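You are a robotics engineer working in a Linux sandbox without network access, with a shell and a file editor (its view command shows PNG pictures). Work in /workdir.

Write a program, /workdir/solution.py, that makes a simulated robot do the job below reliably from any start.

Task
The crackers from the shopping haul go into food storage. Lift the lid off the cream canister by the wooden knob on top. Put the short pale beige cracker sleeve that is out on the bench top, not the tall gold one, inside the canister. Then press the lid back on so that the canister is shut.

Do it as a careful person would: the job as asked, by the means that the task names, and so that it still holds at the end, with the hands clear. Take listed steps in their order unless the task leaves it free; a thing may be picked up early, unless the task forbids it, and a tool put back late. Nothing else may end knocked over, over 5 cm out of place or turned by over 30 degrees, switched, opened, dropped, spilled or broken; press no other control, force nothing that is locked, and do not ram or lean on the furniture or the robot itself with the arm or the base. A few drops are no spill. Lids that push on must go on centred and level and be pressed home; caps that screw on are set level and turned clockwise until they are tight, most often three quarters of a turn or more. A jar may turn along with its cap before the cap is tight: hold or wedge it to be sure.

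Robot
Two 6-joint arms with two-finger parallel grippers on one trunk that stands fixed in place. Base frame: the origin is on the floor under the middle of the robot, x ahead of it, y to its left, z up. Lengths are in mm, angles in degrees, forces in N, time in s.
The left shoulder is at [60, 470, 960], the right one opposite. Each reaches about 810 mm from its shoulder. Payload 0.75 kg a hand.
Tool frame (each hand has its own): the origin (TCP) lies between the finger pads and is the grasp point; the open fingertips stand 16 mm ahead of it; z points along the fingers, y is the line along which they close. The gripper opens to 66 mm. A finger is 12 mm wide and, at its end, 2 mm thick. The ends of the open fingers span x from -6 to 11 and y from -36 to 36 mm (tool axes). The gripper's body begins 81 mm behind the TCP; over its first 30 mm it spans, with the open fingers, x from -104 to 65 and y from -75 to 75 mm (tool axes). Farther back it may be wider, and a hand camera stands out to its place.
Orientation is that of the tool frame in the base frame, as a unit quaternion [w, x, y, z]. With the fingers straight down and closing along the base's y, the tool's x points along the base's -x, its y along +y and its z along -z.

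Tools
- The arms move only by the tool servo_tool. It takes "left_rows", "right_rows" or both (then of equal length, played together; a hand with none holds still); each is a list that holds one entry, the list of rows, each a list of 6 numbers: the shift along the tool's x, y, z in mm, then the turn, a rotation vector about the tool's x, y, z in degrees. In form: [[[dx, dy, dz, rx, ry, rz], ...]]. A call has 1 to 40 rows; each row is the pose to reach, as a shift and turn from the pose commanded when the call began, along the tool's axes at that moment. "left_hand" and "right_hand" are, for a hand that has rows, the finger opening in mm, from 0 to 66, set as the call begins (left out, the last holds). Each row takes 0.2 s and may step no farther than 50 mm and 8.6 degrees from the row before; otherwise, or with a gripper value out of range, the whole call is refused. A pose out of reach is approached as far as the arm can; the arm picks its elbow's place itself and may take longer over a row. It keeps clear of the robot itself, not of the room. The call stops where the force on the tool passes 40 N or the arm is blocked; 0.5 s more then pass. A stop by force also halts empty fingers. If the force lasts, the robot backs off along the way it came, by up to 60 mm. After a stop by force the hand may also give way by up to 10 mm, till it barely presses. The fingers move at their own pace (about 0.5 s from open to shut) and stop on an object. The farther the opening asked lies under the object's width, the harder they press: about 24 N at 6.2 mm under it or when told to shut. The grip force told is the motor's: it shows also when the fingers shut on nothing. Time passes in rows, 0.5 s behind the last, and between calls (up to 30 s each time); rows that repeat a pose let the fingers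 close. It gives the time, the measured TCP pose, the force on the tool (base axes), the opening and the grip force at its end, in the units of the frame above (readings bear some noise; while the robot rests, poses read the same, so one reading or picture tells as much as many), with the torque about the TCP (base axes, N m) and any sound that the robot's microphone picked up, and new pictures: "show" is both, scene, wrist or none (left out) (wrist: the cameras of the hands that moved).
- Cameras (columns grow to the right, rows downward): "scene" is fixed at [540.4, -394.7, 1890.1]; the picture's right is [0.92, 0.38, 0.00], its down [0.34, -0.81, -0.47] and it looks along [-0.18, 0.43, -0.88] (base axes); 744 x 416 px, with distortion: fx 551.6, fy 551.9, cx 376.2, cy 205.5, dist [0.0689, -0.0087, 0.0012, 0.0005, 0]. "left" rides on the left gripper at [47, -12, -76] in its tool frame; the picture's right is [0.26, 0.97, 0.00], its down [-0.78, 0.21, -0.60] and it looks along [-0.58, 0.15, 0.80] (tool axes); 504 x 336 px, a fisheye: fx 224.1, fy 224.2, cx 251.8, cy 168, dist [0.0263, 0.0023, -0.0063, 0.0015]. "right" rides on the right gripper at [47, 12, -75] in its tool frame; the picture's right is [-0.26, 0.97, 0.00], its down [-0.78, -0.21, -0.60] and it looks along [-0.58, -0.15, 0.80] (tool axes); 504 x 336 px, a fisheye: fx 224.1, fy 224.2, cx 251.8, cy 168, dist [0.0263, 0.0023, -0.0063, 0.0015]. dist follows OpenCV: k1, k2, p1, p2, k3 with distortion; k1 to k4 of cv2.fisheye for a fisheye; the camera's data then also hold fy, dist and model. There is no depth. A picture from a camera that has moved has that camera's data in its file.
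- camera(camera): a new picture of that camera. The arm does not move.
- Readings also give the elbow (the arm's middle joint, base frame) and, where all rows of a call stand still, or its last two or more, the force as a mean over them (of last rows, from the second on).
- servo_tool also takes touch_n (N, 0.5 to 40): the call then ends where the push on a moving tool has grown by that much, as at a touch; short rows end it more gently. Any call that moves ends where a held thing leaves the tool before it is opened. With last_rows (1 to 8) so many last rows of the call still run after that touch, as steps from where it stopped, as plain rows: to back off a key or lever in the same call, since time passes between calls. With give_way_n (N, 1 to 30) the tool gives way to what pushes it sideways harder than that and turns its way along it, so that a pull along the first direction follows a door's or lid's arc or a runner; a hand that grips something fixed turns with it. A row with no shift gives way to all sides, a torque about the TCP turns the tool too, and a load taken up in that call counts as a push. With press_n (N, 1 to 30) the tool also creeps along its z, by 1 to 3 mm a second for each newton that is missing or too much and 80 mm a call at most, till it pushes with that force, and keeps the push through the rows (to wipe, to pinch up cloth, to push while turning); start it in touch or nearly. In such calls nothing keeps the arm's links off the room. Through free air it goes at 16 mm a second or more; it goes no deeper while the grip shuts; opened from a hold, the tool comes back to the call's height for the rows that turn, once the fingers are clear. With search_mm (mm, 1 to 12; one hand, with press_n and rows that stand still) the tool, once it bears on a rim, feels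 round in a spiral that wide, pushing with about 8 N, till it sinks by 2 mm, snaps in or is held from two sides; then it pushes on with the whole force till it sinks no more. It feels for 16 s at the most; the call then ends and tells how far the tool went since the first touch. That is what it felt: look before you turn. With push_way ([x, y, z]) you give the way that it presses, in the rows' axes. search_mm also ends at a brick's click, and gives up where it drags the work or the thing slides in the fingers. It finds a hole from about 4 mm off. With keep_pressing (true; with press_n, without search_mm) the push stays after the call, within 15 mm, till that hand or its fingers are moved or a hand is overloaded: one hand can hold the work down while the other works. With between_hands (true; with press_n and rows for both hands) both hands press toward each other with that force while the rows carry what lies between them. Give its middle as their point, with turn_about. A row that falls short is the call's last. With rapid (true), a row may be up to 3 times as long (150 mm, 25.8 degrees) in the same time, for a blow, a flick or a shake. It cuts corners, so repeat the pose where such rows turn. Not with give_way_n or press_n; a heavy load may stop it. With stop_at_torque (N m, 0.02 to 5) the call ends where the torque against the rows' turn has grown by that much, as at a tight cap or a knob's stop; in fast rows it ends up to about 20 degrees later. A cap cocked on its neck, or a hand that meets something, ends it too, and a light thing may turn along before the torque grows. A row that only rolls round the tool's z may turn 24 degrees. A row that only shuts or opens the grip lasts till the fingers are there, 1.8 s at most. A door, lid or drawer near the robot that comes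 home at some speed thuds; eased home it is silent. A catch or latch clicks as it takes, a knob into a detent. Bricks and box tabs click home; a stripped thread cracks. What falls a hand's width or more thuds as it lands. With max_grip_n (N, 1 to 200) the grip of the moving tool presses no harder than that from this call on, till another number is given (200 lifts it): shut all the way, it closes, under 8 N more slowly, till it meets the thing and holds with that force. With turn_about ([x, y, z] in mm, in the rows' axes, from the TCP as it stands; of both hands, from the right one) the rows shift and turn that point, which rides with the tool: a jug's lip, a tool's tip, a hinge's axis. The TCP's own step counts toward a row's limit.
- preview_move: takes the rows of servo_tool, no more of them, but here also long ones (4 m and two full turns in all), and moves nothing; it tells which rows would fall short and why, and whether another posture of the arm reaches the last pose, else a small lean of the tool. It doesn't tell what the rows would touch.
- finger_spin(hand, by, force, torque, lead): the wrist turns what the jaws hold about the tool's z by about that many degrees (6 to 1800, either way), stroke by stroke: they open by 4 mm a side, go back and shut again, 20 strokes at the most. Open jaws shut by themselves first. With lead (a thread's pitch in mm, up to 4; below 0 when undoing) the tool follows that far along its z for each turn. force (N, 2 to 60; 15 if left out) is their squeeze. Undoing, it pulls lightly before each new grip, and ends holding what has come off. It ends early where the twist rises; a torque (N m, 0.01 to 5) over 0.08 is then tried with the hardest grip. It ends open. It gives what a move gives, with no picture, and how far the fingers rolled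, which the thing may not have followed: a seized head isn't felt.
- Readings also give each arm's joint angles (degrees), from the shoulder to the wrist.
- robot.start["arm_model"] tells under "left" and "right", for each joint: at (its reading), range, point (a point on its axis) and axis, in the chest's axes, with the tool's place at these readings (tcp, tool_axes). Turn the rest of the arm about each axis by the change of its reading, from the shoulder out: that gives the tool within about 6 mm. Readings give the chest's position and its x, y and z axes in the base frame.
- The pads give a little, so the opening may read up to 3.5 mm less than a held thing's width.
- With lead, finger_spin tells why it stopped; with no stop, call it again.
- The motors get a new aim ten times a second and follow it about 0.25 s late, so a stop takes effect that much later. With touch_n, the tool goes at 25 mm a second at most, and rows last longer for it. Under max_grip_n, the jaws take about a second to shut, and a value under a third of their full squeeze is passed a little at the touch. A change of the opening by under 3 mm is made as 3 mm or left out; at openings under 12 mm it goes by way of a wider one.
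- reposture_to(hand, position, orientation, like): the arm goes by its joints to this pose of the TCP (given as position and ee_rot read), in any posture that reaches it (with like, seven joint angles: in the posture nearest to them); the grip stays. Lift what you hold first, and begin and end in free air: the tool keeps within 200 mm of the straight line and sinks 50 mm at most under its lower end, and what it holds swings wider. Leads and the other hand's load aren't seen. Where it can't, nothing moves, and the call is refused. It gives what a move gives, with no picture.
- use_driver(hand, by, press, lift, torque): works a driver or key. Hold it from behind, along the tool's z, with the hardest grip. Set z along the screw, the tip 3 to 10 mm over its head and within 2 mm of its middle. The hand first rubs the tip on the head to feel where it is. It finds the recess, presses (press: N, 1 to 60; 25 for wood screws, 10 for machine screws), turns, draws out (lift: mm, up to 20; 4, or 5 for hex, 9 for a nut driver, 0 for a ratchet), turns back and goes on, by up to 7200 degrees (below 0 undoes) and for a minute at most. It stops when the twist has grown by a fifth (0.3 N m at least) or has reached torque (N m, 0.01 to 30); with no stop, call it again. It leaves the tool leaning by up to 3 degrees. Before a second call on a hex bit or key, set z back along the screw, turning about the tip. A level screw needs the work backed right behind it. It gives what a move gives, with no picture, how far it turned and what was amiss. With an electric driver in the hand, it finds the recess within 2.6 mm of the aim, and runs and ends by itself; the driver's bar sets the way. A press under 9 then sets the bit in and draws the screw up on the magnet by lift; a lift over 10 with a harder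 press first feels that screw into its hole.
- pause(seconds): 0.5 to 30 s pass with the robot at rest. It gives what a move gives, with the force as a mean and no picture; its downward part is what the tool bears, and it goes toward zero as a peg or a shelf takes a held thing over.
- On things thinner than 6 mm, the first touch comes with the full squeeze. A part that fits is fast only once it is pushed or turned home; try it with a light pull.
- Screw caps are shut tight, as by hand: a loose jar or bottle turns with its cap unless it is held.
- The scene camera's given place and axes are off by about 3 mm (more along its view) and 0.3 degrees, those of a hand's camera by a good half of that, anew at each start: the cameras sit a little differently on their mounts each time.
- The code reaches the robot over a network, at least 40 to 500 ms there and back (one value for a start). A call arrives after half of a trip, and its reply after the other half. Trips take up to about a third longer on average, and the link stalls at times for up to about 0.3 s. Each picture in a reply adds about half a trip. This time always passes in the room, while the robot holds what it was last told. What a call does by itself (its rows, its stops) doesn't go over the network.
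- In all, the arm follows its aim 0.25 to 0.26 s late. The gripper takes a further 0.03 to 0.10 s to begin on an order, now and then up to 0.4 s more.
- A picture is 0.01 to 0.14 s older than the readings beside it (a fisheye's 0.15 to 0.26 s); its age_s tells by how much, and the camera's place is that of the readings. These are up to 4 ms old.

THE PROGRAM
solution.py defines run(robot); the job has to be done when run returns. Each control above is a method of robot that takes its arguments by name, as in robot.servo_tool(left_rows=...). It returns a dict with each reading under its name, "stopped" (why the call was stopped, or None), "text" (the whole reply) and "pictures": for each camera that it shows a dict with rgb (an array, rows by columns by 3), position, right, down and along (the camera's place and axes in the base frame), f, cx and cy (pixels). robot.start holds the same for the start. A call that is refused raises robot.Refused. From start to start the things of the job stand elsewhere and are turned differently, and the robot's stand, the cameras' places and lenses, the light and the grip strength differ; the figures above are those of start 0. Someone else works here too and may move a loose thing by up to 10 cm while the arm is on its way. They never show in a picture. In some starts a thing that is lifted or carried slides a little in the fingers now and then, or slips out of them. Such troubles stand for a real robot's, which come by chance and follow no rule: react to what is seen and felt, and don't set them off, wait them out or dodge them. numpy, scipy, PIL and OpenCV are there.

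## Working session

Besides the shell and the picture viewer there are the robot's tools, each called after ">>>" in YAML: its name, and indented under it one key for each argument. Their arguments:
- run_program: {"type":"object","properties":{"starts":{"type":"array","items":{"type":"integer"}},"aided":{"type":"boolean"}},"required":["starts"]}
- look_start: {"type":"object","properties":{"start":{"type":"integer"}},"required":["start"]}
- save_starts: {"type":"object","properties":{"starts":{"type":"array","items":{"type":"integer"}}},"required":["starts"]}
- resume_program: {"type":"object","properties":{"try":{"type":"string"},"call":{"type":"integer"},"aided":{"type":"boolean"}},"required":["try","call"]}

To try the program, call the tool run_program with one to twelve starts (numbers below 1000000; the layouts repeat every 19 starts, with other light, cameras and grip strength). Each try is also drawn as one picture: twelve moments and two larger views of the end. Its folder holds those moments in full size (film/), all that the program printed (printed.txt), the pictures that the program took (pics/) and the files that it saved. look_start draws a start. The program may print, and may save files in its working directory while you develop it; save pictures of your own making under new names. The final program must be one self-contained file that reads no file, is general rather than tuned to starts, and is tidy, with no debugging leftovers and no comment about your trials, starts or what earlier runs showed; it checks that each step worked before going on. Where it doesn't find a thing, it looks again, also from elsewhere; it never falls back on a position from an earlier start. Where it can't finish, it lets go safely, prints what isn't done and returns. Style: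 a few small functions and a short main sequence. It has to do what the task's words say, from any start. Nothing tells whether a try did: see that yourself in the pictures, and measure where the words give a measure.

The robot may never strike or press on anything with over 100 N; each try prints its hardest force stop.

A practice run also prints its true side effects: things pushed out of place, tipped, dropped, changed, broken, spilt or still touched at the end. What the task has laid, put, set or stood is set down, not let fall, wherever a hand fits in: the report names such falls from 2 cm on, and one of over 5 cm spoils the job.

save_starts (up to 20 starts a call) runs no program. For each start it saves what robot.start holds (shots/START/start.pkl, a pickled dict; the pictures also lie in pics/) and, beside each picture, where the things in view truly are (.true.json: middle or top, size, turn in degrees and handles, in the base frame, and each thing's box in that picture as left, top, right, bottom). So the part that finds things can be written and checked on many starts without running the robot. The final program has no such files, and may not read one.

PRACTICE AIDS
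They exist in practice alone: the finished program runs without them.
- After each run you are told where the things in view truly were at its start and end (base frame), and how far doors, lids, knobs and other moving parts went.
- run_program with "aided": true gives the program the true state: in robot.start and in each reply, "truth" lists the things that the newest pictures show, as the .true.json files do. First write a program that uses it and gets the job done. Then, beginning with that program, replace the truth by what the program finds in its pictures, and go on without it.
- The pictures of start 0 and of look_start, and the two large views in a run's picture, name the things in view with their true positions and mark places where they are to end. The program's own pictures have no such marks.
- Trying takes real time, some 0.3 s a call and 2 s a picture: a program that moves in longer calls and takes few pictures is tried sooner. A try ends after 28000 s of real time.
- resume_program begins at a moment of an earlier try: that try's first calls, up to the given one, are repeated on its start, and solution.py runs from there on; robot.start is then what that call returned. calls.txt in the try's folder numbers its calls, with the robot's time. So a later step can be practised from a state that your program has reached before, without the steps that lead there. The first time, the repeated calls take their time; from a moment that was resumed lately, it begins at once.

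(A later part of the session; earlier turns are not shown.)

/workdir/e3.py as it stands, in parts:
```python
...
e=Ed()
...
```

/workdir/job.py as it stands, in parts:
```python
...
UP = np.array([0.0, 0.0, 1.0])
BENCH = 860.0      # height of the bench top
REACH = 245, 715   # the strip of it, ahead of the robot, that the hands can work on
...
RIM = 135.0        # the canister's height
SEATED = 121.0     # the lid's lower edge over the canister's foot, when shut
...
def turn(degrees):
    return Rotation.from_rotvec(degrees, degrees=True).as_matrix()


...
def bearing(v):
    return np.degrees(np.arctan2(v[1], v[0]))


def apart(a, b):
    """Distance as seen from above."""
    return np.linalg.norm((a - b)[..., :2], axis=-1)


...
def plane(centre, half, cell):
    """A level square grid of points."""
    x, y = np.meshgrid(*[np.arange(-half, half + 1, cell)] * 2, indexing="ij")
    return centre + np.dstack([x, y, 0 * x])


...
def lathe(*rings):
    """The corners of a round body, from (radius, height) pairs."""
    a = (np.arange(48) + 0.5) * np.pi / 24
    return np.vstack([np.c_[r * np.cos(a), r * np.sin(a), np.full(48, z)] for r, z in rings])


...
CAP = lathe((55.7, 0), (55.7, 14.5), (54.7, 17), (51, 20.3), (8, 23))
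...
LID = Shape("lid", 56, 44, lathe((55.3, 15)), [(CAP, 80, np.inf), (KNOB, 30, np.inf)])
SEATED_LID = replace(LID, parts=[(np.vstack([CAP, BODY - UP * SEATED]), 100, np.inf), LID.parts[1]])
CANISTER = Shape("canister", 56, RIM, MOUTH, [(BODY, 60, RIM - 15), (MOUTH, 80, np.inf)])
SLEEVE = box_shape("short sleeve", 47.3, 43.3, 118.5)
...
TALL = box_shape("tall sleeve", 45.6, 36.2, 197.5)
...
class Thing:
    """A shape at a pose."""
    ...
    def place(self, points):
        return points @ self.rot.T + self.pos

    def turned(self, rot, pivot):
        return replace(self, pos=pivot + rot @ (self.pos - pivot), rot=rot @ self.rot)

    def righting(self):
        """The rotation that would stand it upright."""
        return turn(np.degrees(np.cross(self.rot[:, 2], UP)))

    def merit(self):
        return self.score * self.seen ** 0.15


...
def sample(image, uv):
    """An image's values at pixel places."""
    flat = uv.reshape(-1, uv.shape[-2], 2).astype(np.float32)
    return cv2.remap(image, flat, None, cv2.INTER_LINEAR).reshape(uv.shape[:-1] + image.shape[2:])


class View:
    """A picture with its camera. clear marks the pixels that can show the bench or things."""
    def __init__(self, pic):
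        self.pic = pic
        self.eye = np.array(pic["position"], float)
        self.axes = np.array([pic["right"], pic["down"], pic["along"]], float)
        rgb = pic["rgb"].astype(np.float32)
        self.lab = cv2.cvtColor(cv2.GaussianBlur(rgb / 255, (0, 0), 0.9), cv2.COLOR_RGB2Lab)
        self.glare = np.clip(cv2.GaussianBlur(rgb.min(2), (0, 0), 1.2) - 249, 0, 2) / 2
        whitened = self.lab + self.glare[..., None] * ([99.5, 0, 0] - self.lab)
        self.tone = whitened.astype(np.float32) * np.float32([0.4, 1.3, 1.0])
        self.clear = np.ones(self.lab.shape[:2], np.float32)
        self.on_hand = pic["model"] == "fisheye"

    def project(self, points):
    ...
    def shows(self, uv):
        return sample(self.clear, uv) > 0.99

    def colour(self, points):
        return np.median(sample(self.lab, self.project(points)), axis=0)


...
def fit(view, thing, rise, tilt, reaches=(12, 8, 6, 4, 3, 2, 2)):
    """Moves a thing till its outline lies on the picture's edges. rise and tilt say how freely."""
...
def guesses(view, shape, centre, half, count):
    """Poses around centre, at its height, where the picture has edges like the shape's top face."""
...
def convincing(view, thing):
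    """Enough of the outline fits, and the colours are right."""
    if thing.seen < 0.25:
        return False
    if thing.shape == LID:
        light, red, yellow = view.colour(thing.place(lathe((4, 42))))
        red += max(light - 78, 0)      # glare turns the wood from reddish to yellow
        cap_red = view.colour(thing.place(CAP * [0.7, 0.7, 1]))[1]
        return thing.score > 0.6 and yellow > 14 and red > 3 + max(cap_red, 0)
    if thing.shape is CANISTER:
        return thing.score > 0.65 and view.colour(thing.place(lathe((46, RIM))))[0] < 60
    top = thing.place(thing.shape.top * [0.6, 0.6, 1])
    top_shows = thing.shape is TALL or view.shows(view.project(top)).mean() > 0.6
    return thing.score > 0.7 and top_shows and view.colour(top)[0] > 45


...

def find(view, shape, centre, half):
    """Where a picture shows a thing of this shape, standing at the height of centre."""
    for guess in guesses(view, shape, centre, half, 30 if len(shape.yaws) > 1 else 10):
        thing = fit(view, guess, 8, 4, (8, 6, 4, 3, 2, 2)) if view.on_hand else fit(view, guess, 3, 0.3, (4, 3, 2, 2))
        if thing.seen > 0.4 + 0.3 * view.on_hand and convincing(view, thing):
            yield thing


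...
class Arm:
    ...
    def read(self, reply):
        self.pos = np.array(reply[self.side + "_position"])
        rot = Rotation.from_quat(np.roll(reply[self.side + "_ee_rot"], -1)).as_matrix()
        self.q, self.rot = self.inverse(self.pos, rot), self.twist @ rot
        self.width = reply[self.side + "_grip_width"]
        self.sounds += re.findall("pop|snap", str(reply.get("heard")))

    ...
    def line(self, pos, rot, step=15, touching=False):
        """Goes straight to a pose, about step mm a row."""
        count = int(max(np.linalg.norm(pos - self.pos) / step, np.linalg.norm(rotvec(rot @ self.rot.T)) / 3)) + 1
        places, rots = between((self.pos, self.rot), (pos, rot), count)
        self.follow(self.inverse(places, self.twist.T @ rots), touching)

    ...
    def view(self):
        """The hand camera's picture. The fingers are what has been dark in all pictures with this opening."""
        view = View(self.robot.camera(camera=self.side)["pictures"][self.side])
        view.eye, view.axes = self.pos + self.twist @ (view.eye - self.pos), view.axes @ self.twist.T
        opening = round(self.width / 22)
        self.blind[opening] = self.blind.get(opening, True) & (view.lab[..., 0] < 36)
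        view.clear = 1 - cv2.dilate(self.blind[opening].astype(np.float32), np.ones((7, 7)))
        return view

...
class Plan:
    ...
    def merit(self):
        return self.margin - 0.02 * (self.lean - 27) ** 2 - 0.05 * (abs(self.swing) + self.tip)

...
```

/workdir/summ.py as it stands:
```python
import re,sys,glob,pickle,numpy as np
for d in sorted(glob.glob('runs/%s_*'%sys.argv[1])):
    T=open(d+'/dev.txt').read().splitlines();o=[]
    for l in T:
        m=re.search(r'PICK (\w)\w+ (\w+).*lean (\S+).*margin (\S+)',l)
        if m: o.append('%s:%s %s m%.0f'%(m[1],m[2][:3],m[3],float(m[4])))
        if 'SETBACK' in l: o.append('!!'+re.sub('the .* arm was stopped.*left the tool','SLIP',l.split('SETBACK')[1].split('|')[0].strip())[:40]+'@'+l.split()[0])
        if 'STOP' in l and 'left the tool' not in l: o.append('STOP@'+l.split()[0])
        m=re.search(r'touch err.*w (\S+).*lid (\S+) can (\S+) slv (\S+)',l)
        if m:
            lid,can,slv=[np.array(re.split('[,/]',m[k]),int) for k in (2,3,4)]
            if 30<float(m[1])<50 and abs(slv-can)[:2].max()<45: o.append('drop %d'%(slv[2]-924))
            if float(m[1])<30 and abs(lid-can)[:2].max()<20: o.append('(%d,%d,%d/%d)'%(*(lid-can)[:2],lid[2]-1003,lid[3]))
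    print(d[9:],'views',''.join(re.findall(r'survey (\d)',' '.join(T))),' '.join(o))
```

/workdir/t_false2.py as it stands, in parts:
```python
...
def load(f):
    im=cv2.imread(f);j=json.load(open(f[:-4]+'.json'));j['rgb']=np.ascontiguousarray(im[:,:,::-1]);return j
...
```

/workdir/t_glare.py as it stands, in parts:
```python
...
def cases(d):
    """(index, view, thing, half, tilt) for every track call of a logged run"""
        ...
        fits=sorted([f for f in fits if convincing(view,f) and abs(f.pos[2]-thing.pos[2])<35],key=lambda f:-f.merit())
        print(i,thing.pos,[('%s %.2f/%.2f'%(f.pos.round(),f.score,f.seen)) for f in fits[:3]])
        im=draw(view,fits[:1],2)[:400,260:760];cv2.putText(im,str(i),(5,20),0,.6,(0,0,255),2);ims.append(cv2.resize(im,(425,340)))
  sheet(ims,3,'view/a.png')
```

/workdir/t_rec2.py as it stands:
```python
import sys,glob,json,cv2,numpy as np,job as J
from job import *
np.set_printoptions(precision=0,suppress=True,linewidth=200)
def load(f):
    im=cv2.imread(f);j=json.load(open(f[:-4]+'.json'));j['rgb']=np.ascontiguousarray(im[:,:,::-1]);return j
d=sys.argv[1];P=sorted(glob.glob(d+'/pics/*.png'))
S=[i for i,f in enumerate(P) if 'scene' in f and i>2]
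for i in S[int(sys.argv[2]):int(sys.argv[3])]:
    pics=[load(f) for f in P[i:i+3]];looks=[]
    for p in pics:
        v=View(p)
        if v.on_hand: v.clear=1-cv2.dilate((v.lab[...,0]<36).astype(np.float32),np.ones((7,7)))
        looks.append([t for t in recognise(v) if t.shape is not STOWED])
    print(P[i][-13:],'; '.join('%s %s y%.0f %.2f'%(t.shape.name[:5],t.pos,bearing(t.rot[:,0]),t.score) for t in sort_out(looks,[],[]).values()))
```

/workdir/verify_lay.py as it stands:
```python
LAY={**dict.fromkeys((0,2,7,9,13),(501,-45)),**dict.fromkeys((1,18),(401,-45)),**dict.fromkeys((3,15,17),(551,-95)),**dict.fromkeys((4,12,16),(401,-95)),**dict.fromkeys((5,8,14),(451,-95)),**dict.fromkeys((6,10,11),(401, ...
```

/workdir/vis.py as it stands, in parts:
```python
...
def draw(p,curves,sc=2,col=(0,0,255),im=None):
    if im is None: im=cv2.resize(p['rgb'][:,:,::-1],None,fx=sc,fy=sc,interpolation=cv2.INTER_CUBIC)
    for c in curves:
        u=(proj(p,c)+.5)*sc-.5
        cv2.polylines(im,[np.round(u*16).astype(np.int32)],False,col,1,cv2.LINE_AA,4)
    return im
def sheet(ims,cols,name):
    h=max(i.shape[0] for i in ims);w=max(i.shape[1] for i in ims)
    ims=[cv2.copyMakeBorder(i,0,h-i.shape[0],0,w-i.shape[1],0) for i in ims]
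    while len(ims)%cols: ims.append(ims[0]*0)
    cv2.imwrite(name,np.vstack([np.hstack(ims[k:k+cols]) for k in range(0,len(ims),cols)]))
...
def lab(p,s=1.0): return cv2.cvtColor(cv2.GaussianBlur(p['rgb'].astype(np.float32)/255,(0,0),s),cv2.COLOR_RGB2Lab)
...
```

>>> run_program:
  starts: [117,359,358,278,249,340]
  aided: true

```text
start 117: the program ran to its end; ended at 449 s after 173 calls; force stops 0; side effects: none; picture: runs/041_start117/film.png
truly, at the start (base frame, mm): canister middle [551.0, -95.0, 927.0], turned -90.0 degrees; chicken cracker sleeve middle [531.0, 105.0, 920.0], turned -90.0 degrees; lid middle [551.0, -95.0, 1003.0], turned -90.0 degrees; butter cracker sleeve middle [541.0, 275.0, 959.0], turned -90.0 degrees
truly, at the end (base frame, mm): canister middle [549.0, -94.0, 927.0], turned -89.0 degrees; butter cracker sleeve middle [541.0, 275.0, 959.0], turned -90.0 degrees; lid middle [549.0, -95.0, 1002.0], turned -89.0 degrees
truly, parts that move: clip turns from 0 (shut) to 100 (open) degrees: 0 at the start, 0 to 0 on the way, 0 at the end; ink pad lid turns from 0 (shut) to 180 (open) degrees: -0 at the start, -0 to -0 on the way, -0 at the end; print key slides from 0 (shut) to 3 (open) mm: -0 at the start, -0 to -0 on the way, -0 at the end; bench scale tare button slides from 0 (shut) to 2 (open) mm: -0 at the start, -0 to -0 on the way, -0 at the end; right bench cupboard door turns from 0 (shut) to 108 (open) degrees: 0 at the start, 0 to 0 on the way, 0 at the end; cash key slides from 0 (shut) to 3 (open) mm: -0 at the start, -0 to -0 on the way, -0 at the end; total key slides from 0 (shut) to 3 (open) mm: -0 at the start, -0 to -0 on the way, -0 at the end; no sale key slides from 0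 (shut) to 3 (open) mm: -0 at the start, -0 to -0 on the way, -0 at the end

start 359: the program ran to its end; ended at 580 s after 219 calls; force stops 0; side effects: none; picture: runs/041_start359/film.png
truly, at the start (base frame, mm): canister middle [551.0, -95.0, 927.0], turned -90.0 degrees; chicken cracker sleeve middle [531.0, 105.0, 920.0], turned -90.0 degrees; lid middle [551.0, -95.0, 1003.0], turned -90.0 degrees; butter cracker sleeve middle [541.0, 275.0, 959.0], turned -90.0 degrees
truly, at the end (base frame, mm): canister middle [551.0, -93.0, 927.0], turned -90.0 degrees; butter cracker sleeve middle [541.0, 275.0, 959.0], turned -90.0 degrees; lid middle [551.0, -93.0, 1003.0], turned -90.0 degrees
truly, parts that move: bench scale tare button slides from 0 (shut) to 2 (open) mm: -0 at the start, -0 to -0 on the way, -0 at the end; clip turns from 0 (shut) to 100 (open) degrees: 0 at the start, 0 to 0 on the way, 0 at the end; ink pad lid turns from 0 (shut) to 180 (open) degrees: -0 at the start, -0 to -0 on the way, -0 at the end; print key slides from 0 (shut) to 3 (open) mm: -0 at the start, -0 to -0 on the way, -0 at the end; right bench cupboard door turns from 0 (shut) to 108 (open) degrees: 0 at the start, 0 to 0 on the way, 0 at the end; cash key slides from 0 (shut) to 3 (open) mm: -0 at the start, -0 to -0 on the way, -0 at the end; total key slides from 0 (shut) to 3 (open) mm: -0 at the start, -0 to -0 on the way, -0 at the end; no sale key slides from 0 (shut) to 3 (open) mm: -0 at the start, -0 to -0 on the way, -0 at the end
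Starting over: the short sleeve has moved
Starting over: the short sleeve has moved
Starting over: the short sleeve has moved
Starting over: the short sleeve has moved
Starting over: there is no way to bring the sleeve to the canister

start 358: the program ran to its end; ended at 409 s after 165 calls; force stops 0; side effects: none; picture: runs/041_start358/film.png
truly, at the start (base frame, mm): canister middle [401.0, -95.0, 927.0], turned -90.0 degrees; chicken cracker sleeve middle [381.0, 105.0, 920.0], turned -90.0 degrees; lid middle [401.0, -95.0, 1003.0], turned -90.0 degrees; butter cracker sleeve middle [391.0, 275.0, 959.0], turned -90.0 degrees; flap middle [578.0, 707.0, 1072.0], turned to -0.0 degrees (shut 0.0, open 170.0); butter cracker box middle [578.0, 707.0, 966.0], turned 84.0 degrees; flap middle [668.0, 677.0, 1050.0], turned to -0.0 degrees (shut 0.0, open 170.0); bench scale tare button middle [564.0, -255.0, 879.0], slid to -0.0 (shut 0.0, open 2.0); cash drawer middle [417.0, 470.0, 749.0], slid to 0.0 (shut 0.0, open 270.0)
truly, at the end (base frame, mm): canister middle [404.0, -96.0, 927.0], turned -91.0 degrees; butter cracker sleeve middle [391.0, 275.0, 959.0], turned -90.0 degrees; lid middle [404.0, -96.0, 1003.0], turned -90.0 degrees; large food tub lid middle [620.0, -460.0, 936.0], turned -87.0 degrees; clip middle [612.0, -315.0, 928.0], turned to 0.0 degrees (shut 0.0, open 100.0); bench scale tare button middle [564.0, -255.0, 879.0], slid to -0.0 (shut 0.0, open 2.0); large food tub middle [620.0, -460.0, 899.0], turned -87.0 degrees; flap middle [578.0, 707.0, 1072.0], turned to -0.0 degrees (shut 0.0, open 170.0)
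truly, parts that move: flap turns from 0 (shut) to 170 (open) degrees: -0 at the start, -0 to -0 on the way, -0 at the end; flap turns from 0 (shut) to 170 (open) degrees: -0 at the start, -0 to -0 on the way, -0 at the end; bench scale tare button slides from 0 (shut) to 2 (open) mm: -0 at the start, -0 to -0 on the way, -0 at the end; cash drawer slides from 0 (shut) to 270 (open) mm: 0 at the start, 0 to 0 on the way, 0 at the end; flap turns from 0 (shut) to 170 (open) degrees: -0 at the start, -0 to -0 on the way, -0 at the end; clip turns from 0 (shut) to 100 (open) degrees: 0 at the start, 0 to 0 on the way, 0 at the end; ink pad lid turns from 0 (shut) to 180 (open) degrees: -0 at the start, -0 to -0 on the way, -0 at the end; print key slides from 0 (shut) to 3 (open) mm: -0 at the start, -0 to -0 on the way, -0 at the end

start 278: the program ran to its end; ended at 436 s after 164 calls; force stops 0; side effects: none; picture: runs/041_start278/film.png
truly, at the start (base frame, mm): canister middle [401.0, -95.0, 927.0], turned -90.0 degrees; chicken cracker sleeve middle [381.0, 105.0, 920.0], turned -90.0 degrees; lid middle [401.0, -95.0, 1003.0], turned -90.0 degrees; butter cracker sleeve middle [391.0, 275.0, 959.0], turned -90.0 degrees; ink pad lid middle [583.0, 125.0, 876.0], turned to -0.0 degrees (shut 0.0, open 180.0); ink pad middle [584.0, 125.0, 865.0], turned -90.0 degrees
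truly, at the end (base frame, mm): canister middle [403.0, -85.0, 927.0], turned -92.0 degrees; butter cracker sleeve middle [391.0, 275.0, 959.0], turned -90.0 degrees; lid middle [403.0, -85.0, 1003.0], turned -92.0 degrees; clip middle [612.0, -315.0, 928.0], turned to 0.0 degrees (shut 0.0, open 100.0); large food tub lid middle [620.0, -460.0, 936.0], turned -87.0 degrees; flap middle [578.0, 706.0, 1072.0], turned to -0.0 degrees (shut 0.0, open 170.0); coin middle [570.0, 240.0, 861.0], turned 60.0 degrees
truly, parts that move: ink pad lid turns from 0 (shut) to 180 (open) degrees: -0 at the start, -0 to -0 on the way, -0 at the end; flap turns from 0 (shut) to 170 (open) degrees: -0 at the start, -0 to -0 on the way, -0 at the end; clip turns from 0 (shut) to 100 (open) degrees: 0 at the start, 0 to 0 on the way, 0 at the end; print key slides from 0 (shut) to 3 (open) mm: -0 at the start, -0 to -0 on the way, -0 at the end; bench scale tare button slides from 0 (shut) to 2 (open) mm: -0 at the start, -0 to -0 on the way, -0 at the end; right bench cupboard door turns from 0 (shut) to 108 (open) degrees: 0 at the start, 0 to 0 on the way, 0 at the end; cash key slides from 0 (shut) to 3 (open) mm: -0 at the start, -0 to -0 on the way, -0 at the end; total key slides from 0 (shut) to 3 (open) mm: -0 at the start, -0 to -0 on the way, -0 at the end

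start 249: the program ran to its end; ended at 507 s after 158 calls; force stops 0; side effects: none; picture: runs/041_start249/film.png
truly, at the start (base frame, mm): canister middle [501.0, -45.0, 927.0], turned -90.0 degrees; chicken cracker sleeve middle [481.0, 155.0, 920.0], turned -90.0 degrees; butter cracker sleeve middle [491.0, 325.0, 959.0], turned -90.0 degrees; lid middle [501.0, -45.0, 1003.0], turned -90.0 degrees
truly, at the end (base frame, mm): canister middle [498.0, -44.0, 927.0], turned -90.0 degrees; chicken cracker sleeve middle [481.0, 155.0, 920.0], turned -90.0 degrees; butter cracker sleeve middle [491.0, 325.0, 959.0], turned -90.0 degrees; lid middle [499.0, -226.0, 882.0], turned -91.0 degrees
truly, parts that move: clip turns from 0 (shut) to 100 (open) degrees: 0 at the start, 0 to 0 on the way, 0 at the end; bench scale tare button slides from 0 (shut) to 2 (open) mm: -0 at the start, -0 to -0 on the way, -0 at the end; ink pad lid turns from 0 (shut) to 180 (open) degrees: -0 at the start, -0 to -0 on the way, -0 at the end; right bench cupboard door turns from 0 (shut) to 108 (open) degrees: 0 at the start, 0 to 0 on the way, 0 at the end; cash key slides from 0 (shut) to 3 (open) mm: -0 at the start, -0 to -0 on the way, -0 at the end; total key slides from 0 (shut) to 3 (open) mm: -0 at the start, -0 to -0 on the way, -0 at the end; no sale key slides from 0 (shut) to 3 (open) mm: -0 at the start, -0 to -0 on the way, -0 at the end; clear key slides from 0 (shut) to 3 (open) mm: -0 at the start, -0 to -0 on the way, -0 at the end
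Starting over: the short sleeve is not where it was
Starting over: the short sleeve is not where it was
Starting over: the short sleeve is not where it was
Starting over: the short sleeve is not where it was
Starting over: the short sleeve is not where it was
Starting over: the short sleeve is not where it was
Starting over: the short sleeve is not where it was
Starting over: the short sleeve is not where it was
Not done: putting the sleeve in, pressing the lid on - the short sleeve is not where it was

start 340: the program ran to its end; ended at 725 s after 156 calls; force stops 0; side effects: none; picture: runs/041_start340/film.png
truly, at the start (base frame, mm): canister middle [551.0, -95.0, 927.0], turned -90.0 degrees; chicken cracker sleeve middle [531.0, 105.0, 920.0], turned -90.0 degrees; lid middle [551.0, -95.0, 1003.0], turned -90.0 degrees; butter cracker sleeve middle [541.0, 275.0, 959.0], turned -90.0 degrees
truly, at the end (base frame, mm): canister middle [551.0, -95.0, 927.0], turned -90.0 degrees; chicken cracker sleeve middle [531.0, 105.0, 920.0], turned -90.0 degrees; butter cracker sleeve middle [541.0, 275.0, 959.0], turned -90.0 degrees; lid middle [551.0, -95.0, 1003.0], turned -90.0 degrees
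truly, parts that move: bench scale tare button slides from 0 (shut) to 2 (open) mm: -0 at the start, -0 to -0 on the way, -0 at the end; clip turns from 0 (shut) to 100 (open) degrees: 0 at the start, 0 to 0 on the way, 0 at the end; ink pad lid turns from 0 (shut) to 180 (open) degrees: -0 at the start, -0 to -0 on the way, -0 at the end
Starting over: the lid is not where it was
Starting over: the lid is not where it was
Starting over: the lid is not where it was
Starting over: the lid is not where it was
Starting over: the lid is not where it was
Starting over: the lid is not where it was
Starting over: the lid is not where it was
Starting over: the lid is not where it was
Not done: taking the lid off, putting the sleeve in, pressing the lid on - the lid is not where it was
```

```bash
cd /workdir && cp job.py solution.py && cat > t_why.py <<'E'
import sys
from t_glare import *
ims=[]
for a in sys.argv[1:]:
    d,n=a.split(':');k=0
    seen={e[0] for e in pickle.load(open('runs/'+d+'/ev.pkl','rb')) if e[1]=='see'}
    for i,mk,thing,half,tilt,rep in cases('runs/'+d):
        if i in seen: continue
        k+=1
        if k>int(n): break
        view=mk()
        nearby=[guesses(view,thing.shape,thing.pos+UP*r,half+15,4) for r in (0,15,-15)]
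        fits=sorted([fit(view,g,8,tilt) for g in sum(nearby,[thing])],key=lambda f:-f.merit());f=fits[0]
        print(d,i,thing.shape.name,thing.pos,'->',f.pos,'%.2f/%.2f'%(f.score,f.seen),
              *([view.colour(f.place(lathe((4,42)))),view.colour(f.place(CAP*[.7,.7,1]))] if f.shape==LID else [view.colour(f.place(f.shape.top*[.6,.6,1])),view.colour(f.place(lathe((70,0))))]))
        im=draw(view,fits[:1],1);im[view.clear<.5]=im[view.clear<.5]//2+np.uint8([0,0,60]);cv2.putText(im,d[-3:]+' %d'%i,(5,20),0,.6,(0,0,255),2);ims.append(im)
sheet(ims,2,'view/a.png')
E
python t_why.py 041_start249:2 041_start340:2; python summ.py 041 | cut -c1-200
```

```text
041_start249 61 short sleeve [482.7 153.8 862. ] -> [479.9 151.3 866.5] 0.99/0.96 [41.9  1.2  6.6] [43.   1.3  3. ]
041_start249 73 short sleeve [482.8 153.  862.7] -> [480.  151.2 866.5] 0.99/1.00 [41.3  1.1  6.5] [41.4  1.2  3. ]
041_start340 13 lid [548.1 -99.  981. ] -> [548.4 -95.7 975.8] 0.96/1.00 [66.2  3.  24.3] [90.3 -6.1 -1.1]
041_start340 34 lid [548.1 -99.2 981. ] -> [548.7 -95.1 974.9] 0.99/1.00 [64.8  2.8 24.1] [88.9 -6.1 -1. ]
start117 views 3333333 r:lid 40+0 m22 l:sho 44+0 m22 r:sho 44+22 m16 drop 19 r:lid 40+0 m21 (0,-1,3/1) (0,0,1/1) (0,0,0/1)
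start249 views 6333333333 r:lid 40+0 m22 l:sho 30+0 m21 !!the short sleeve is not where it was@61 l:sho 30+0 m20 !!the short sleeve is not where it was@73 l:sho 30+0 m21 !!the short sleeve is not wher
start278 views 3333333 r:lid 32+0 m22 l:sho 30+0 m22 r:sho 30+22 m22 drop 0 r:lid 32+0 m22 (1,1,5/1) (0,0,0/0)
start340 views 36663666 r:lid 40+0 m22 !!the lid is not where it was@13 r:lid 40+0 m22 !!the lid is not where it was@34 r:lid 40+0 m22 !!the lid is not where it was@55 r:lid 40+0 m22 !!the lid is not 
start358 views 3333333 r:lid 32+0 m22 l:sho 30+0 m22 r:sho 30+22 m22 drop 13 r:lid 32+0 m22 (0,1,4/3) (1,0,0/1)
start359 views 333333333333 r:lid 40+0 m22 l:sho 37+0 m20 !!the short sleeve has moved@48 l:sho 30+0 m22 !!the short sleeve has moved@58 l:sho 44+0 m22 !!the short sleeve has moved@68 l:sho 30+0 m22 !
```

View /workdir/view/a.png

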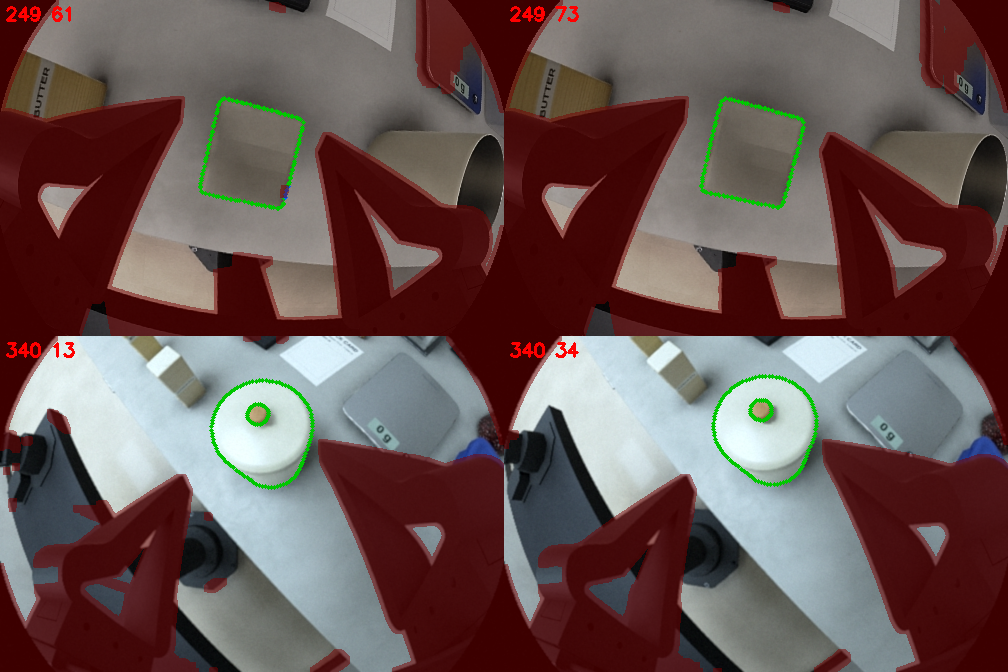

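```bash
cd /workdir && cat > t_col.py <<'E'
import sys,glob,pickle,cv2,numpy as np,job as J
from job import *
from multiprocessing import Pool
from t_glare import cases
from t_117 import load
from verify_lay import LAY
def feat(v,f):
    if f.shape==LID: return np.r_[v.colour(f.place(lathe((4,42)))),v.colour(f.place(CAP*[.7,.7,1]))]
    pts=f.place(lathe((46,RIM))) if f.shape is CANISTER else f.place(f.shape.top*[.6,.6,1])
    return np.r_[v.colour(pts),v.colour(f.place(lathe((70,0))))]
def white(v): return np.percentile(v.lab[...,0],90)
def true(d):
    cv2.setNumThreads(1);out=[]
    for i,mk,thing,half,tilt,rep in cases(d):
        view=mk();G=[thing]+(guesses(view,thing.shape,thing.pos,40,3) if half else [])
        f=max((fit(view,g,8,tilt) for g in G),key=Thing.merit)
        if f.score>.85 and f.seen>.4 and apart(f.pos,thing.pos)<40: out.append((d[5:],i,f.shape.name,1,f.score,f.seen,white(view),*feat(view,f)))
    return out
def false(a):
    n,p=a;cv2.setNumThreads(1);out=[];v=View(load(p))
    if v.on_hand: v.clear=1-cv2.dilate((v.lab[...,0]<36).astype(np.float32),np.ones((7,7)))
    C=np.array([*LAY[n%19],860.])
    for shape,lift,tp in ((SEATED_LID,SEATED,C),(LID,0,None),(CANISTER,0,None),(SLEEVE,0,C+[-20,200,0])):
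        for g in guesses(v,shape,np.array([480,0,BENCH+lift]),500,30 if shape is SLEEVE else 10):
            f=fit(v,g,8,4,(8,6,4,3,2,2)) if v.on_hand else fit(v,g,3,.3,(4,3,2,2))
            if f.seen<.4+.3*v.on_hand or f.score<(.6 if shape==LID else .7): continue
            f2=f.turned(f.righting(),v.eye)
            if not(abs(f2.pos[2]-BENCH-lift)<30 and REACH[0]<f2.pos[0]<REACH[1]): continue
            ok=tp is not None and apart(f2.pos,tp)<(40 if v.on_hand else 15)
            if not ok and shape is not SLEEVE and apart(f2.pos,C)<120: continue
            out.append((str(n),p[-9:-4],shape.name,2*ok,f.score,f.seen,white(v),*feat(v,f)))
    return out
if __name__=='__main__':
    D=[d for r in ('025','028','029','040','041') for d in sorted(glob.glob('runs/%s_*'%r))]
    P=[(int(f.split('/')[1]),f) for f in glob.glob('shots/*/pics/000_scene.png')]
    P+=[(int(d.split('start')[1]),f) for r in ('027','030','031') for d in glob.glob('runs/%s_*'%r) for f in sorted(glob.glob(d+'/pics/*.png'))[4:6]]
    with Pool() as p: R=sum(p.map(true,D),[])+sum(p.map(false,P),[])
    pickle.dump(R,open('col.pkl','wb'))
E
time python t_col.py; cat > t_colplot.py <<'E'
import pickle,numpy as np,cv2
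from vis import sheet
R=pickle.load(open('col.pkl','rb'))
def plot(name,fx,fy,xr,yr,title):
    im=np.full((330,420,3),255,np.uint8)
    X=lambda x:int((x-xr[0])/(xr[1]-xr[0])*400+10);Y=lambda y:int(310-(y-yr[0])/(yr[1]-yr[0])*290)
    for x in np.linspace(*xr,9): cv2.line(im,(X(x),20),(X(x),310),(225,)*3);cv2.putText(im,'%g'%round(x,2),(X(x)-8,324),0,.35,0)
    for y in np.linspace(*yr,9): cv2.line(im,(10,Y(y)),(410,Y(y)),(225,)*3);cv2.putText(im,'%g'%round(y,2),(0,Y(y)),0,.35,0)
    for kind in (0,1,2):
      for r in R:
        if r[2]==name and r[3]==kind: cv2.circle(im,(X(fx(r)),Y(fy(r))),2,[(0,0,255),(0,160,0),(255,0,0)][kind],-1)
    cv2.putText(im,title,(30,14),0,.45,0);return im
n=lambda r,k,o:100*r[o+k]/(r[o]+16)
ims=[plot('lid',lambda r:n(r,2,7)-n(r,2,10),lambda r:n(r,1,7)-n(r,1,10),(-20,60),(-16,24),'lid: d yellow / d red'),
plot('lid',lambda r:r[7],lambda r:n(r,1,7)-n(r,1,10),(20,100),(-16,24),'lid: knob L / d red'),
plot('lid',lambda r:r[7],lambda r:n(r,2,7)-n(r,2,10),(20,100),(-20,60),'lid: knob L / d yellow'),
plot('canister',lambda r:r[6],lambda r:r[7]/r[6],(44,100),(0,1.2),'canister: white / inside over white'),
plot('short sleeve',lambda r:r[6],lambda r:r[7]/r[6],(44,100),(0,1.2),'sleeve: white / top over white'),
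plot('short sleeve',lambda r:r[7]/r[10],lambda r:r[7]/r[6],(0,1.6),(0,1.2),'sleeve: top over around / top over white')]
sheet(ims,3,'view/a.png')
E
python t_colplot.py
```

```text
real	1m56.259s
user	3m37.204s
sys	0m4.615s
/workdir/t_colplot.py:19: RuntimeWarning: divide by zero encountered in scalar divide
  plot('short sleeve',lambda r:r[7]/r[10],lambda r:r[7]/r[6],(0,1.6),(0,1.2),'sleeve: top over around / top over white')]
Traceback (most recent call last):
  File "/workdir/t_colplot.py", line 19, in <module>
    plot('short sleeve',lambda r:r[7]/r[10],lambda r:r[7]/r[6],(0,1.6),(0,1.2),'sleeve: top over around / top over white')]
    ~~~~^^^^^^^^^^^^^^^^^^^^^^^^^^^^^^^^^^^^^^^^^^^^^^^^^^^^^^^^^^^^^^^^^^^^^^^^^^^^^^^^^^^^^^^^^^^^^^^^^^^^^^^^^^^^^^^^^^
  File "/workdir/t_colplot.py", line 11, in plot
    if r[2]==name and r[3]==kind: cv2.circle(im,(X(fx(r)),Y(fy(r))),2,[(0,0,255),(0,160,0),(255,0,0)][kind],-1)
                                                 ~^^^^^^^
  File "/workdir/t_colplot.py", line 6, in <lambda>
    X=lambda x:int((x-xr[0])/(xr[1]-xr[0])*400+10);Y=lambda y:int(310-(y-yr[0])/(yr[1]-yr[0])*290)
               ~~~^^^^^^^^^^^^^^^^^^^^^^^^^^^^^^^^
OverflowError: cannot convert float infinity to integer
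```

View /workdir/view/a.png

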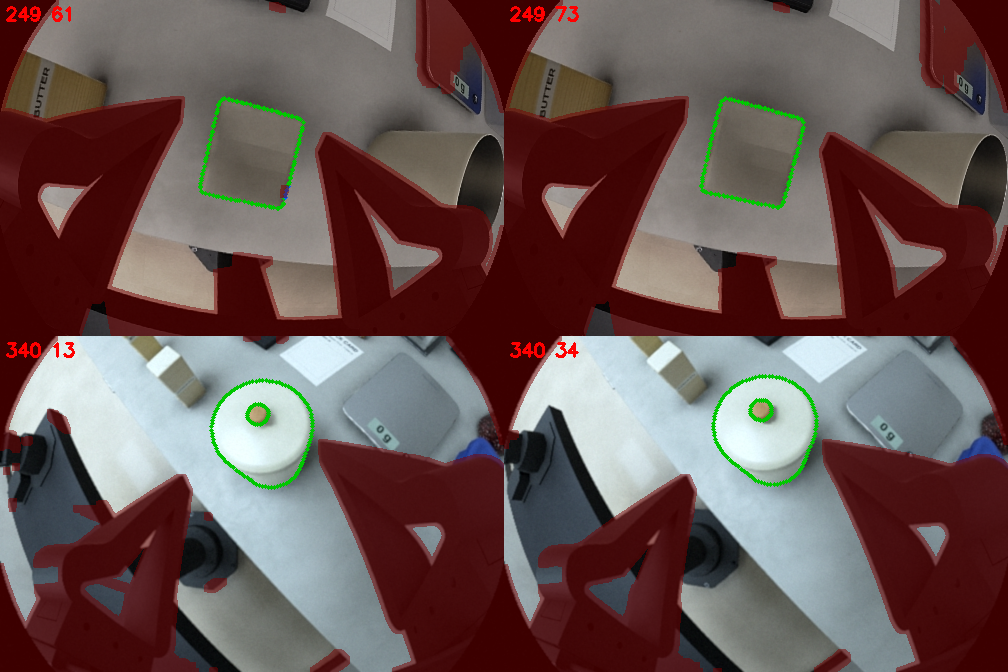

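```bash
cd /workdir && sed -i 's|r\[7\]/r\[10\]|r[7]/(r[10]+1)|' t_colplot.py && python t_colplot.py
```

```text
(no output)
```

View /workdir/view/a.png

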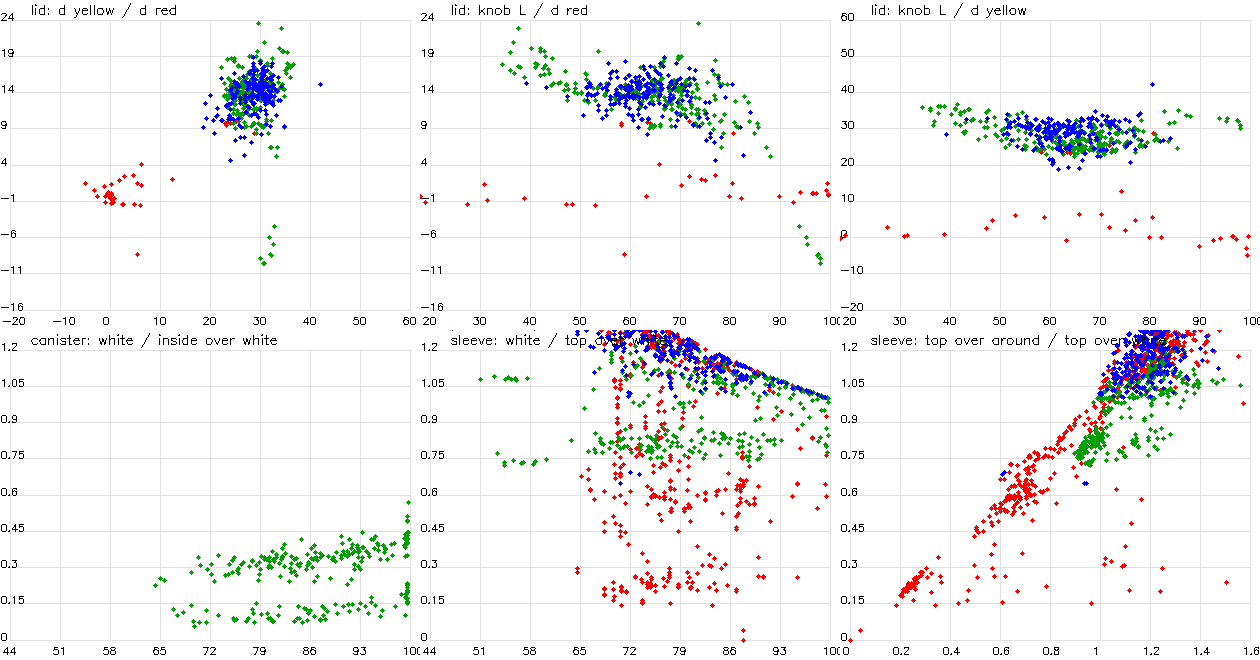

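```bash
cd /workdir && python - <<'E'
s=open('job.py').read()
def rep(a,b):
    global s
    assert s.count(a)==1,a
    s=s.replace(a,b)
rep('''        self.glare = np.clip(''','''        self.white = np.percentile(self.lab[..., 0], 90)
        self.glare = np.clip(''')
rep('''    def colour(self, points):
        return np.median(sample(self.lab, self.project(points)), axis=0)
''','''    def light(self, points):
        """The lightness at these points, as a share of that of the picture's bright parts."""
        return np.median(sample(self.lab, self.project(points))[:, 0]) / self.white

    def yellow(self, points):
        """How yellow it is at these points, whether in light or in shade."""
        light, _, yellow = np.median(sample(self.lab, self.project(points)), axis=0)
        return 100 * yellow / (light + 16)
''')
a=s[s.index('        light, red, yellow = view.colour('):s.index('def find(view')]
rep(a,'''        knob, cap = thing.place(lathe((4, 42))), thing.place(CAP * [0.7, 0.7, 1])
        return thing.score > 0.6 and view.yellow(knob) > view.yellow(cap) + 14
    if thing.shape is CANISTER:
        return thing.score > 0.65 and view.light(thing.place(lathe((46, RIM)))) < 0.72
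    top = thing.place(thing.shape.top * [0.6, 0.6, 1])
    top_shows = thing.shape is TALL or view.shows(view.project(top)).mean() > 0.6
    return thing.score > 0.7 and top_shows and view.light(top) > 0.56


def wrapped(view, thing):
    """A sleeve's top is white, and its wrapper is yellower than the bench right down to its foot."""
    eye = (view.eye - thing.pos) @ thing.rot
    way = np.eye(3)[np.abs(eye[:2]).argmax()] * np.sign(eye)
    face = lathe((13, 0))[::6] * (1 - np.abs(way)) + way * thing.shape.top.max(0)
    top, around = thing.place(thing.shape.top * [0.6, 0.6, 1]), thing.place(lathe((70, 0)))
    if abs(view.yellow(top) - view.yellow(around)) > 8:
        return False
    if eye @ way - face[0] @ way < 0.15 * eye[2]:      # seen from right above, no side shows
        return view.light(top) > view.light(around)
    return view.yellow(thing.place(face + UP * 30)) > view.yellow(thing.place(face + way * 10)) + 4


''')
open('job.py','w').write(s)
E
grep -n "colour(" job.py; cat > t_mask.py <<'E'
import glob,pickle,cv2,numpy as np,job as J
from vis import sheet
ims=[]
for d,side in (('041_start117','right'),('041_start249','left'),('040_start309','right'),('041_start359','left'),('029_start99','right')):
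    L=pickle.load(open('runs/'+d+'/log.pkl','rb'));E=[e for e in pickle.load(open('runs/'+d+'/ev.pkl','rb')) if e[1]=='view' and side in L[e[0]]['pictures']]
    W=[];A=B=True;w=66;closed=None
    for e in E:
        v=J.View(L[e[0]]['pictures'][side])
        for r in L[:e[0]+1][::-1]:
            if side+'_grip_width' in r: w=r[side+'_grip_width'];break
        if w>60: A=A&(v.lab[...,0]<36);B=B&(v.lab[...,0]<.45*v.white);W.append(v.white);last=v
        elif closed is None: closed=v
    print(d,'white',np.min(W).round(),np.max(W).round(),'abs',A.mean().round(3),'rel',B.mean().round(3))
    def show(v,A,B):
        im=v.pic['rgb'][:,:,::-1].copy();im[A&B]=(90,0,0);im[A&~B]=(0,0,255);im[B&~A]=(0,200,0);return cv2.resize(im,(252,168),interpolation=cv2.INTER_AREA)
    v=closed or last
    ims.append(np.vstack([show(last,A,B),show(v,v.lab[...,0]<36,v.lab[...,0]<.45*v.white)]))
sheet(ims,5,'view/a.png')
E
python t_mask.py
```

```text
041_start117 white 99.0 100.0 abs 0.256 rel 0.304
041_start249 white 51.0 60.0 abs 0.387 rel 0.331
040_start309 white 60.0 82.0 abs 0.325 rel 0.321
041_start359 white 100.0 100.0 abs 0.26 rel 0.292
029_start99 white 67.0 82.0 abs 0.322 rel 0.321
```

View /workdir/view/a.png

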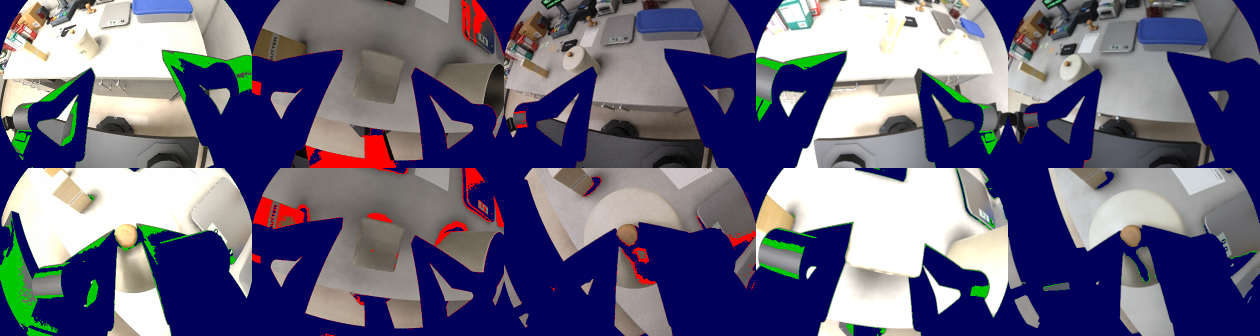

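```bash
cd /workdir && python - <<'E'
s=open('job.py').read()
a="& (view.lab[..., 0] < 36)"
assert s.count(a)==1
open('job.py','w').write(s.replace(a,"& (view.lab[..., 0] < 0.45 * view.white)"))
E
sed -i 's/lab\[...,0\]<36/lab[...,0]<.45*np.percentile(v.lab[...,0],90)/' t_false.py t_false2.py t_rec2.py
grep -E "survey|SETBACK|see short" runs/041_start359/dev.txt | sed -n 3,20p | cut -d'|' -f1 | cut -c1-150
cat > t_glare2.py <<'E'
import sys
from t_glare import *
ims=[]
for a in sys.argv[1:]:
    d,idx=a.split(':');idx=eval('['+idx+']')
    for i,mk,thing,half,tilt,rep in cases('runs/'+d):
        if i not in idx: continue
        view=mk()
        nearby=[guesses(view,thing.shape,thing.pos+UP*r,half+15,4) for r in (0,15,-15)]
        around=[Thing(thing.shape,pos,turn(UP*q)@thing.rot) for pos in plane(thing.pos,half/4,15).reshape(-1,3) for q in thing.shape.yaws[::9]]
        fits=[fit(view,g,8,tilt) for g in sum(nearby,around)]
        fits=sorted([f for f in fits if convincing(view,f) and abs(f.pos[2]-thing.pos[2])<35],key=lambda f:-f.merit()-.15*wrapped(view,f)*(half>0))
        print(i,thing.pos,[('%s y%.0f %.2f/%.2f %d'%(f.pos.round(),bearing(f.rot[:,0]),f.score,f.seen,wrapped(view,f))) for f in fits[:4]])
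        view.pic=dict(view.pic,rgb=(255*(view.pic['rgb']/255.)**3).astype(np.uint8))
        im=cv2.resize(draw(view,fits[:1],2)[:500,150:850],(315,225),interpolation=cv2.INTER_AREA);cv2.putText(im,str(i),(5,20),0,.6,(0,0,255),2);ims.append(im)
sheet(ims,4,'view/a.png')
E
python t_glare2.py 041_start359:48,58,68,$(grep "has moved" runs/041_start359/dev.txt | tail -1 | awk '{print $1}')
```

```text
 45 survey 3 views 4.1s lid [ 548 -283  860] 1.42; short [533 105 860] 1.10; tall  [537 274 860] 0.84; canis [553 -96 860] 1.54  
 48    see short sleeve [530.5 141.8 859.4] r[-1.2 -1.   2.6] 0.79/0.26 tcp [ 460.9  110.8 1126.6] q2 46  
 48 SETBACK the short sleeve has moved  
 55 survey 3 views 4.2s lid [ 548 -283  860] 1.41; short [526 147 860] 1.74; tall  [515 284 860] 0.90; canis [553 -96 860] 1.56  
 58    see short sleeve [528.9  98.3 867.4] r[  0.8   2.3 178.4] 0.90/0.78 tcp [ 465.2  143.2 1127.5] q2 42  
 58 SETBACK the short sleeve has moved  
 65 survey 3 views 4.1s lid [ 548 -283  860] 1.39; short [531 105 860] 2.33; tall  [534 276 860] 0.87; canis [553 -96 860] 1.46  
 68    see short sleeve [513.1  94.2 861.3] r[ -4.9   3.4 155.7] 0.75/0.36 tcp [ 446.1  108.4 1126.1] q2 56  
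 68 SETBACK the short sleeve has moved  
 75 survey 3 views 3.9s lid [ 548 -283  860] 1.38; short [500 109 860] 2.22; tall  [537 273 860] 0.85; canis [553 -96 860] 1.45  
 77    see short sleeve [520.8 108.5 864.2] r[  5.8   4.8 135.2] 0.70/0.55 tcp [ 442.7  134.9 1130.9] q2 55  
 77 SETBACK the short sleeve has moved  
 83 survey 3 views 4.1s lid [ 548 -283  860] 1.38; short [547 116 860] 2.13; tall  [534 275 860] 0.87; canis [553 -96 860] 1.54  
 83 SETBACK there is no way to bring the sleeve to the canister  
 88 survey 3 views 4.3s lid [ 547 -283  860] 1.40; short [521 113 860] 1.27; tall  [529 277 860] 1.00; canis [553 -96 860] 1.54  
 91    see short sleeve [525.7  97.8 870.2] r[-1.9 -1.3  2.2] 0.91/0.42 tcp [ 433.7  112.4 1124.4] q2 58  
 94    see short sleeve [527.1 103.2 858.7] r[0.  0.  1.4] 0.88/0.65 tcp [ 520.6  105.5 1010.9] q2 62  
 98    see short sleeve [525.7 101.2 848.6] r[-0.  -0.  90.4] 0.99/0.75 tcp [527.9 103.7 999.2] q2 61  
48 [532.7 105.4 860. ] ['[530. 142. 859.] y3 0.79/0.26 1', '[528.  96. 863.] y2 0.85/0.60 0', '[537.  95. 846.] y92 0.80/0.62 0', '[513.  96. 841.] y90 0.74/0.73 0']
58 [525.8 147.1 860. ] ['[529.  98. 867.] y178 0.90/0.78 1', '[535.  97. 864.] y-1 0.87/0.78 1', '[536.  97. 861.] y-1 0.85/0.78 1', '[536.  93. 841.] y90 0.80/0.75 1']
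68 [531.4 105.1 860. ] ['[513.  94. 861.] y156 0.75/0.36 1', '[579. 107. 869.] y-89 0.94/0.25 0', '[578. 131. 867.] y180 0.89/0.25 0', '[577. 110. 870.] y-89 0.88/0.26 0']
77 [499.6 108.9 860. ] ['[521. 108. 864.] y135 0.70/0.55 1', '[540.  94. 847.] y91 0.86/0.51 0', '[539.  95. 861.] y91 0.86/0.49 0', '[542. 198. 883.] y83 0.81/0.64 0']
```

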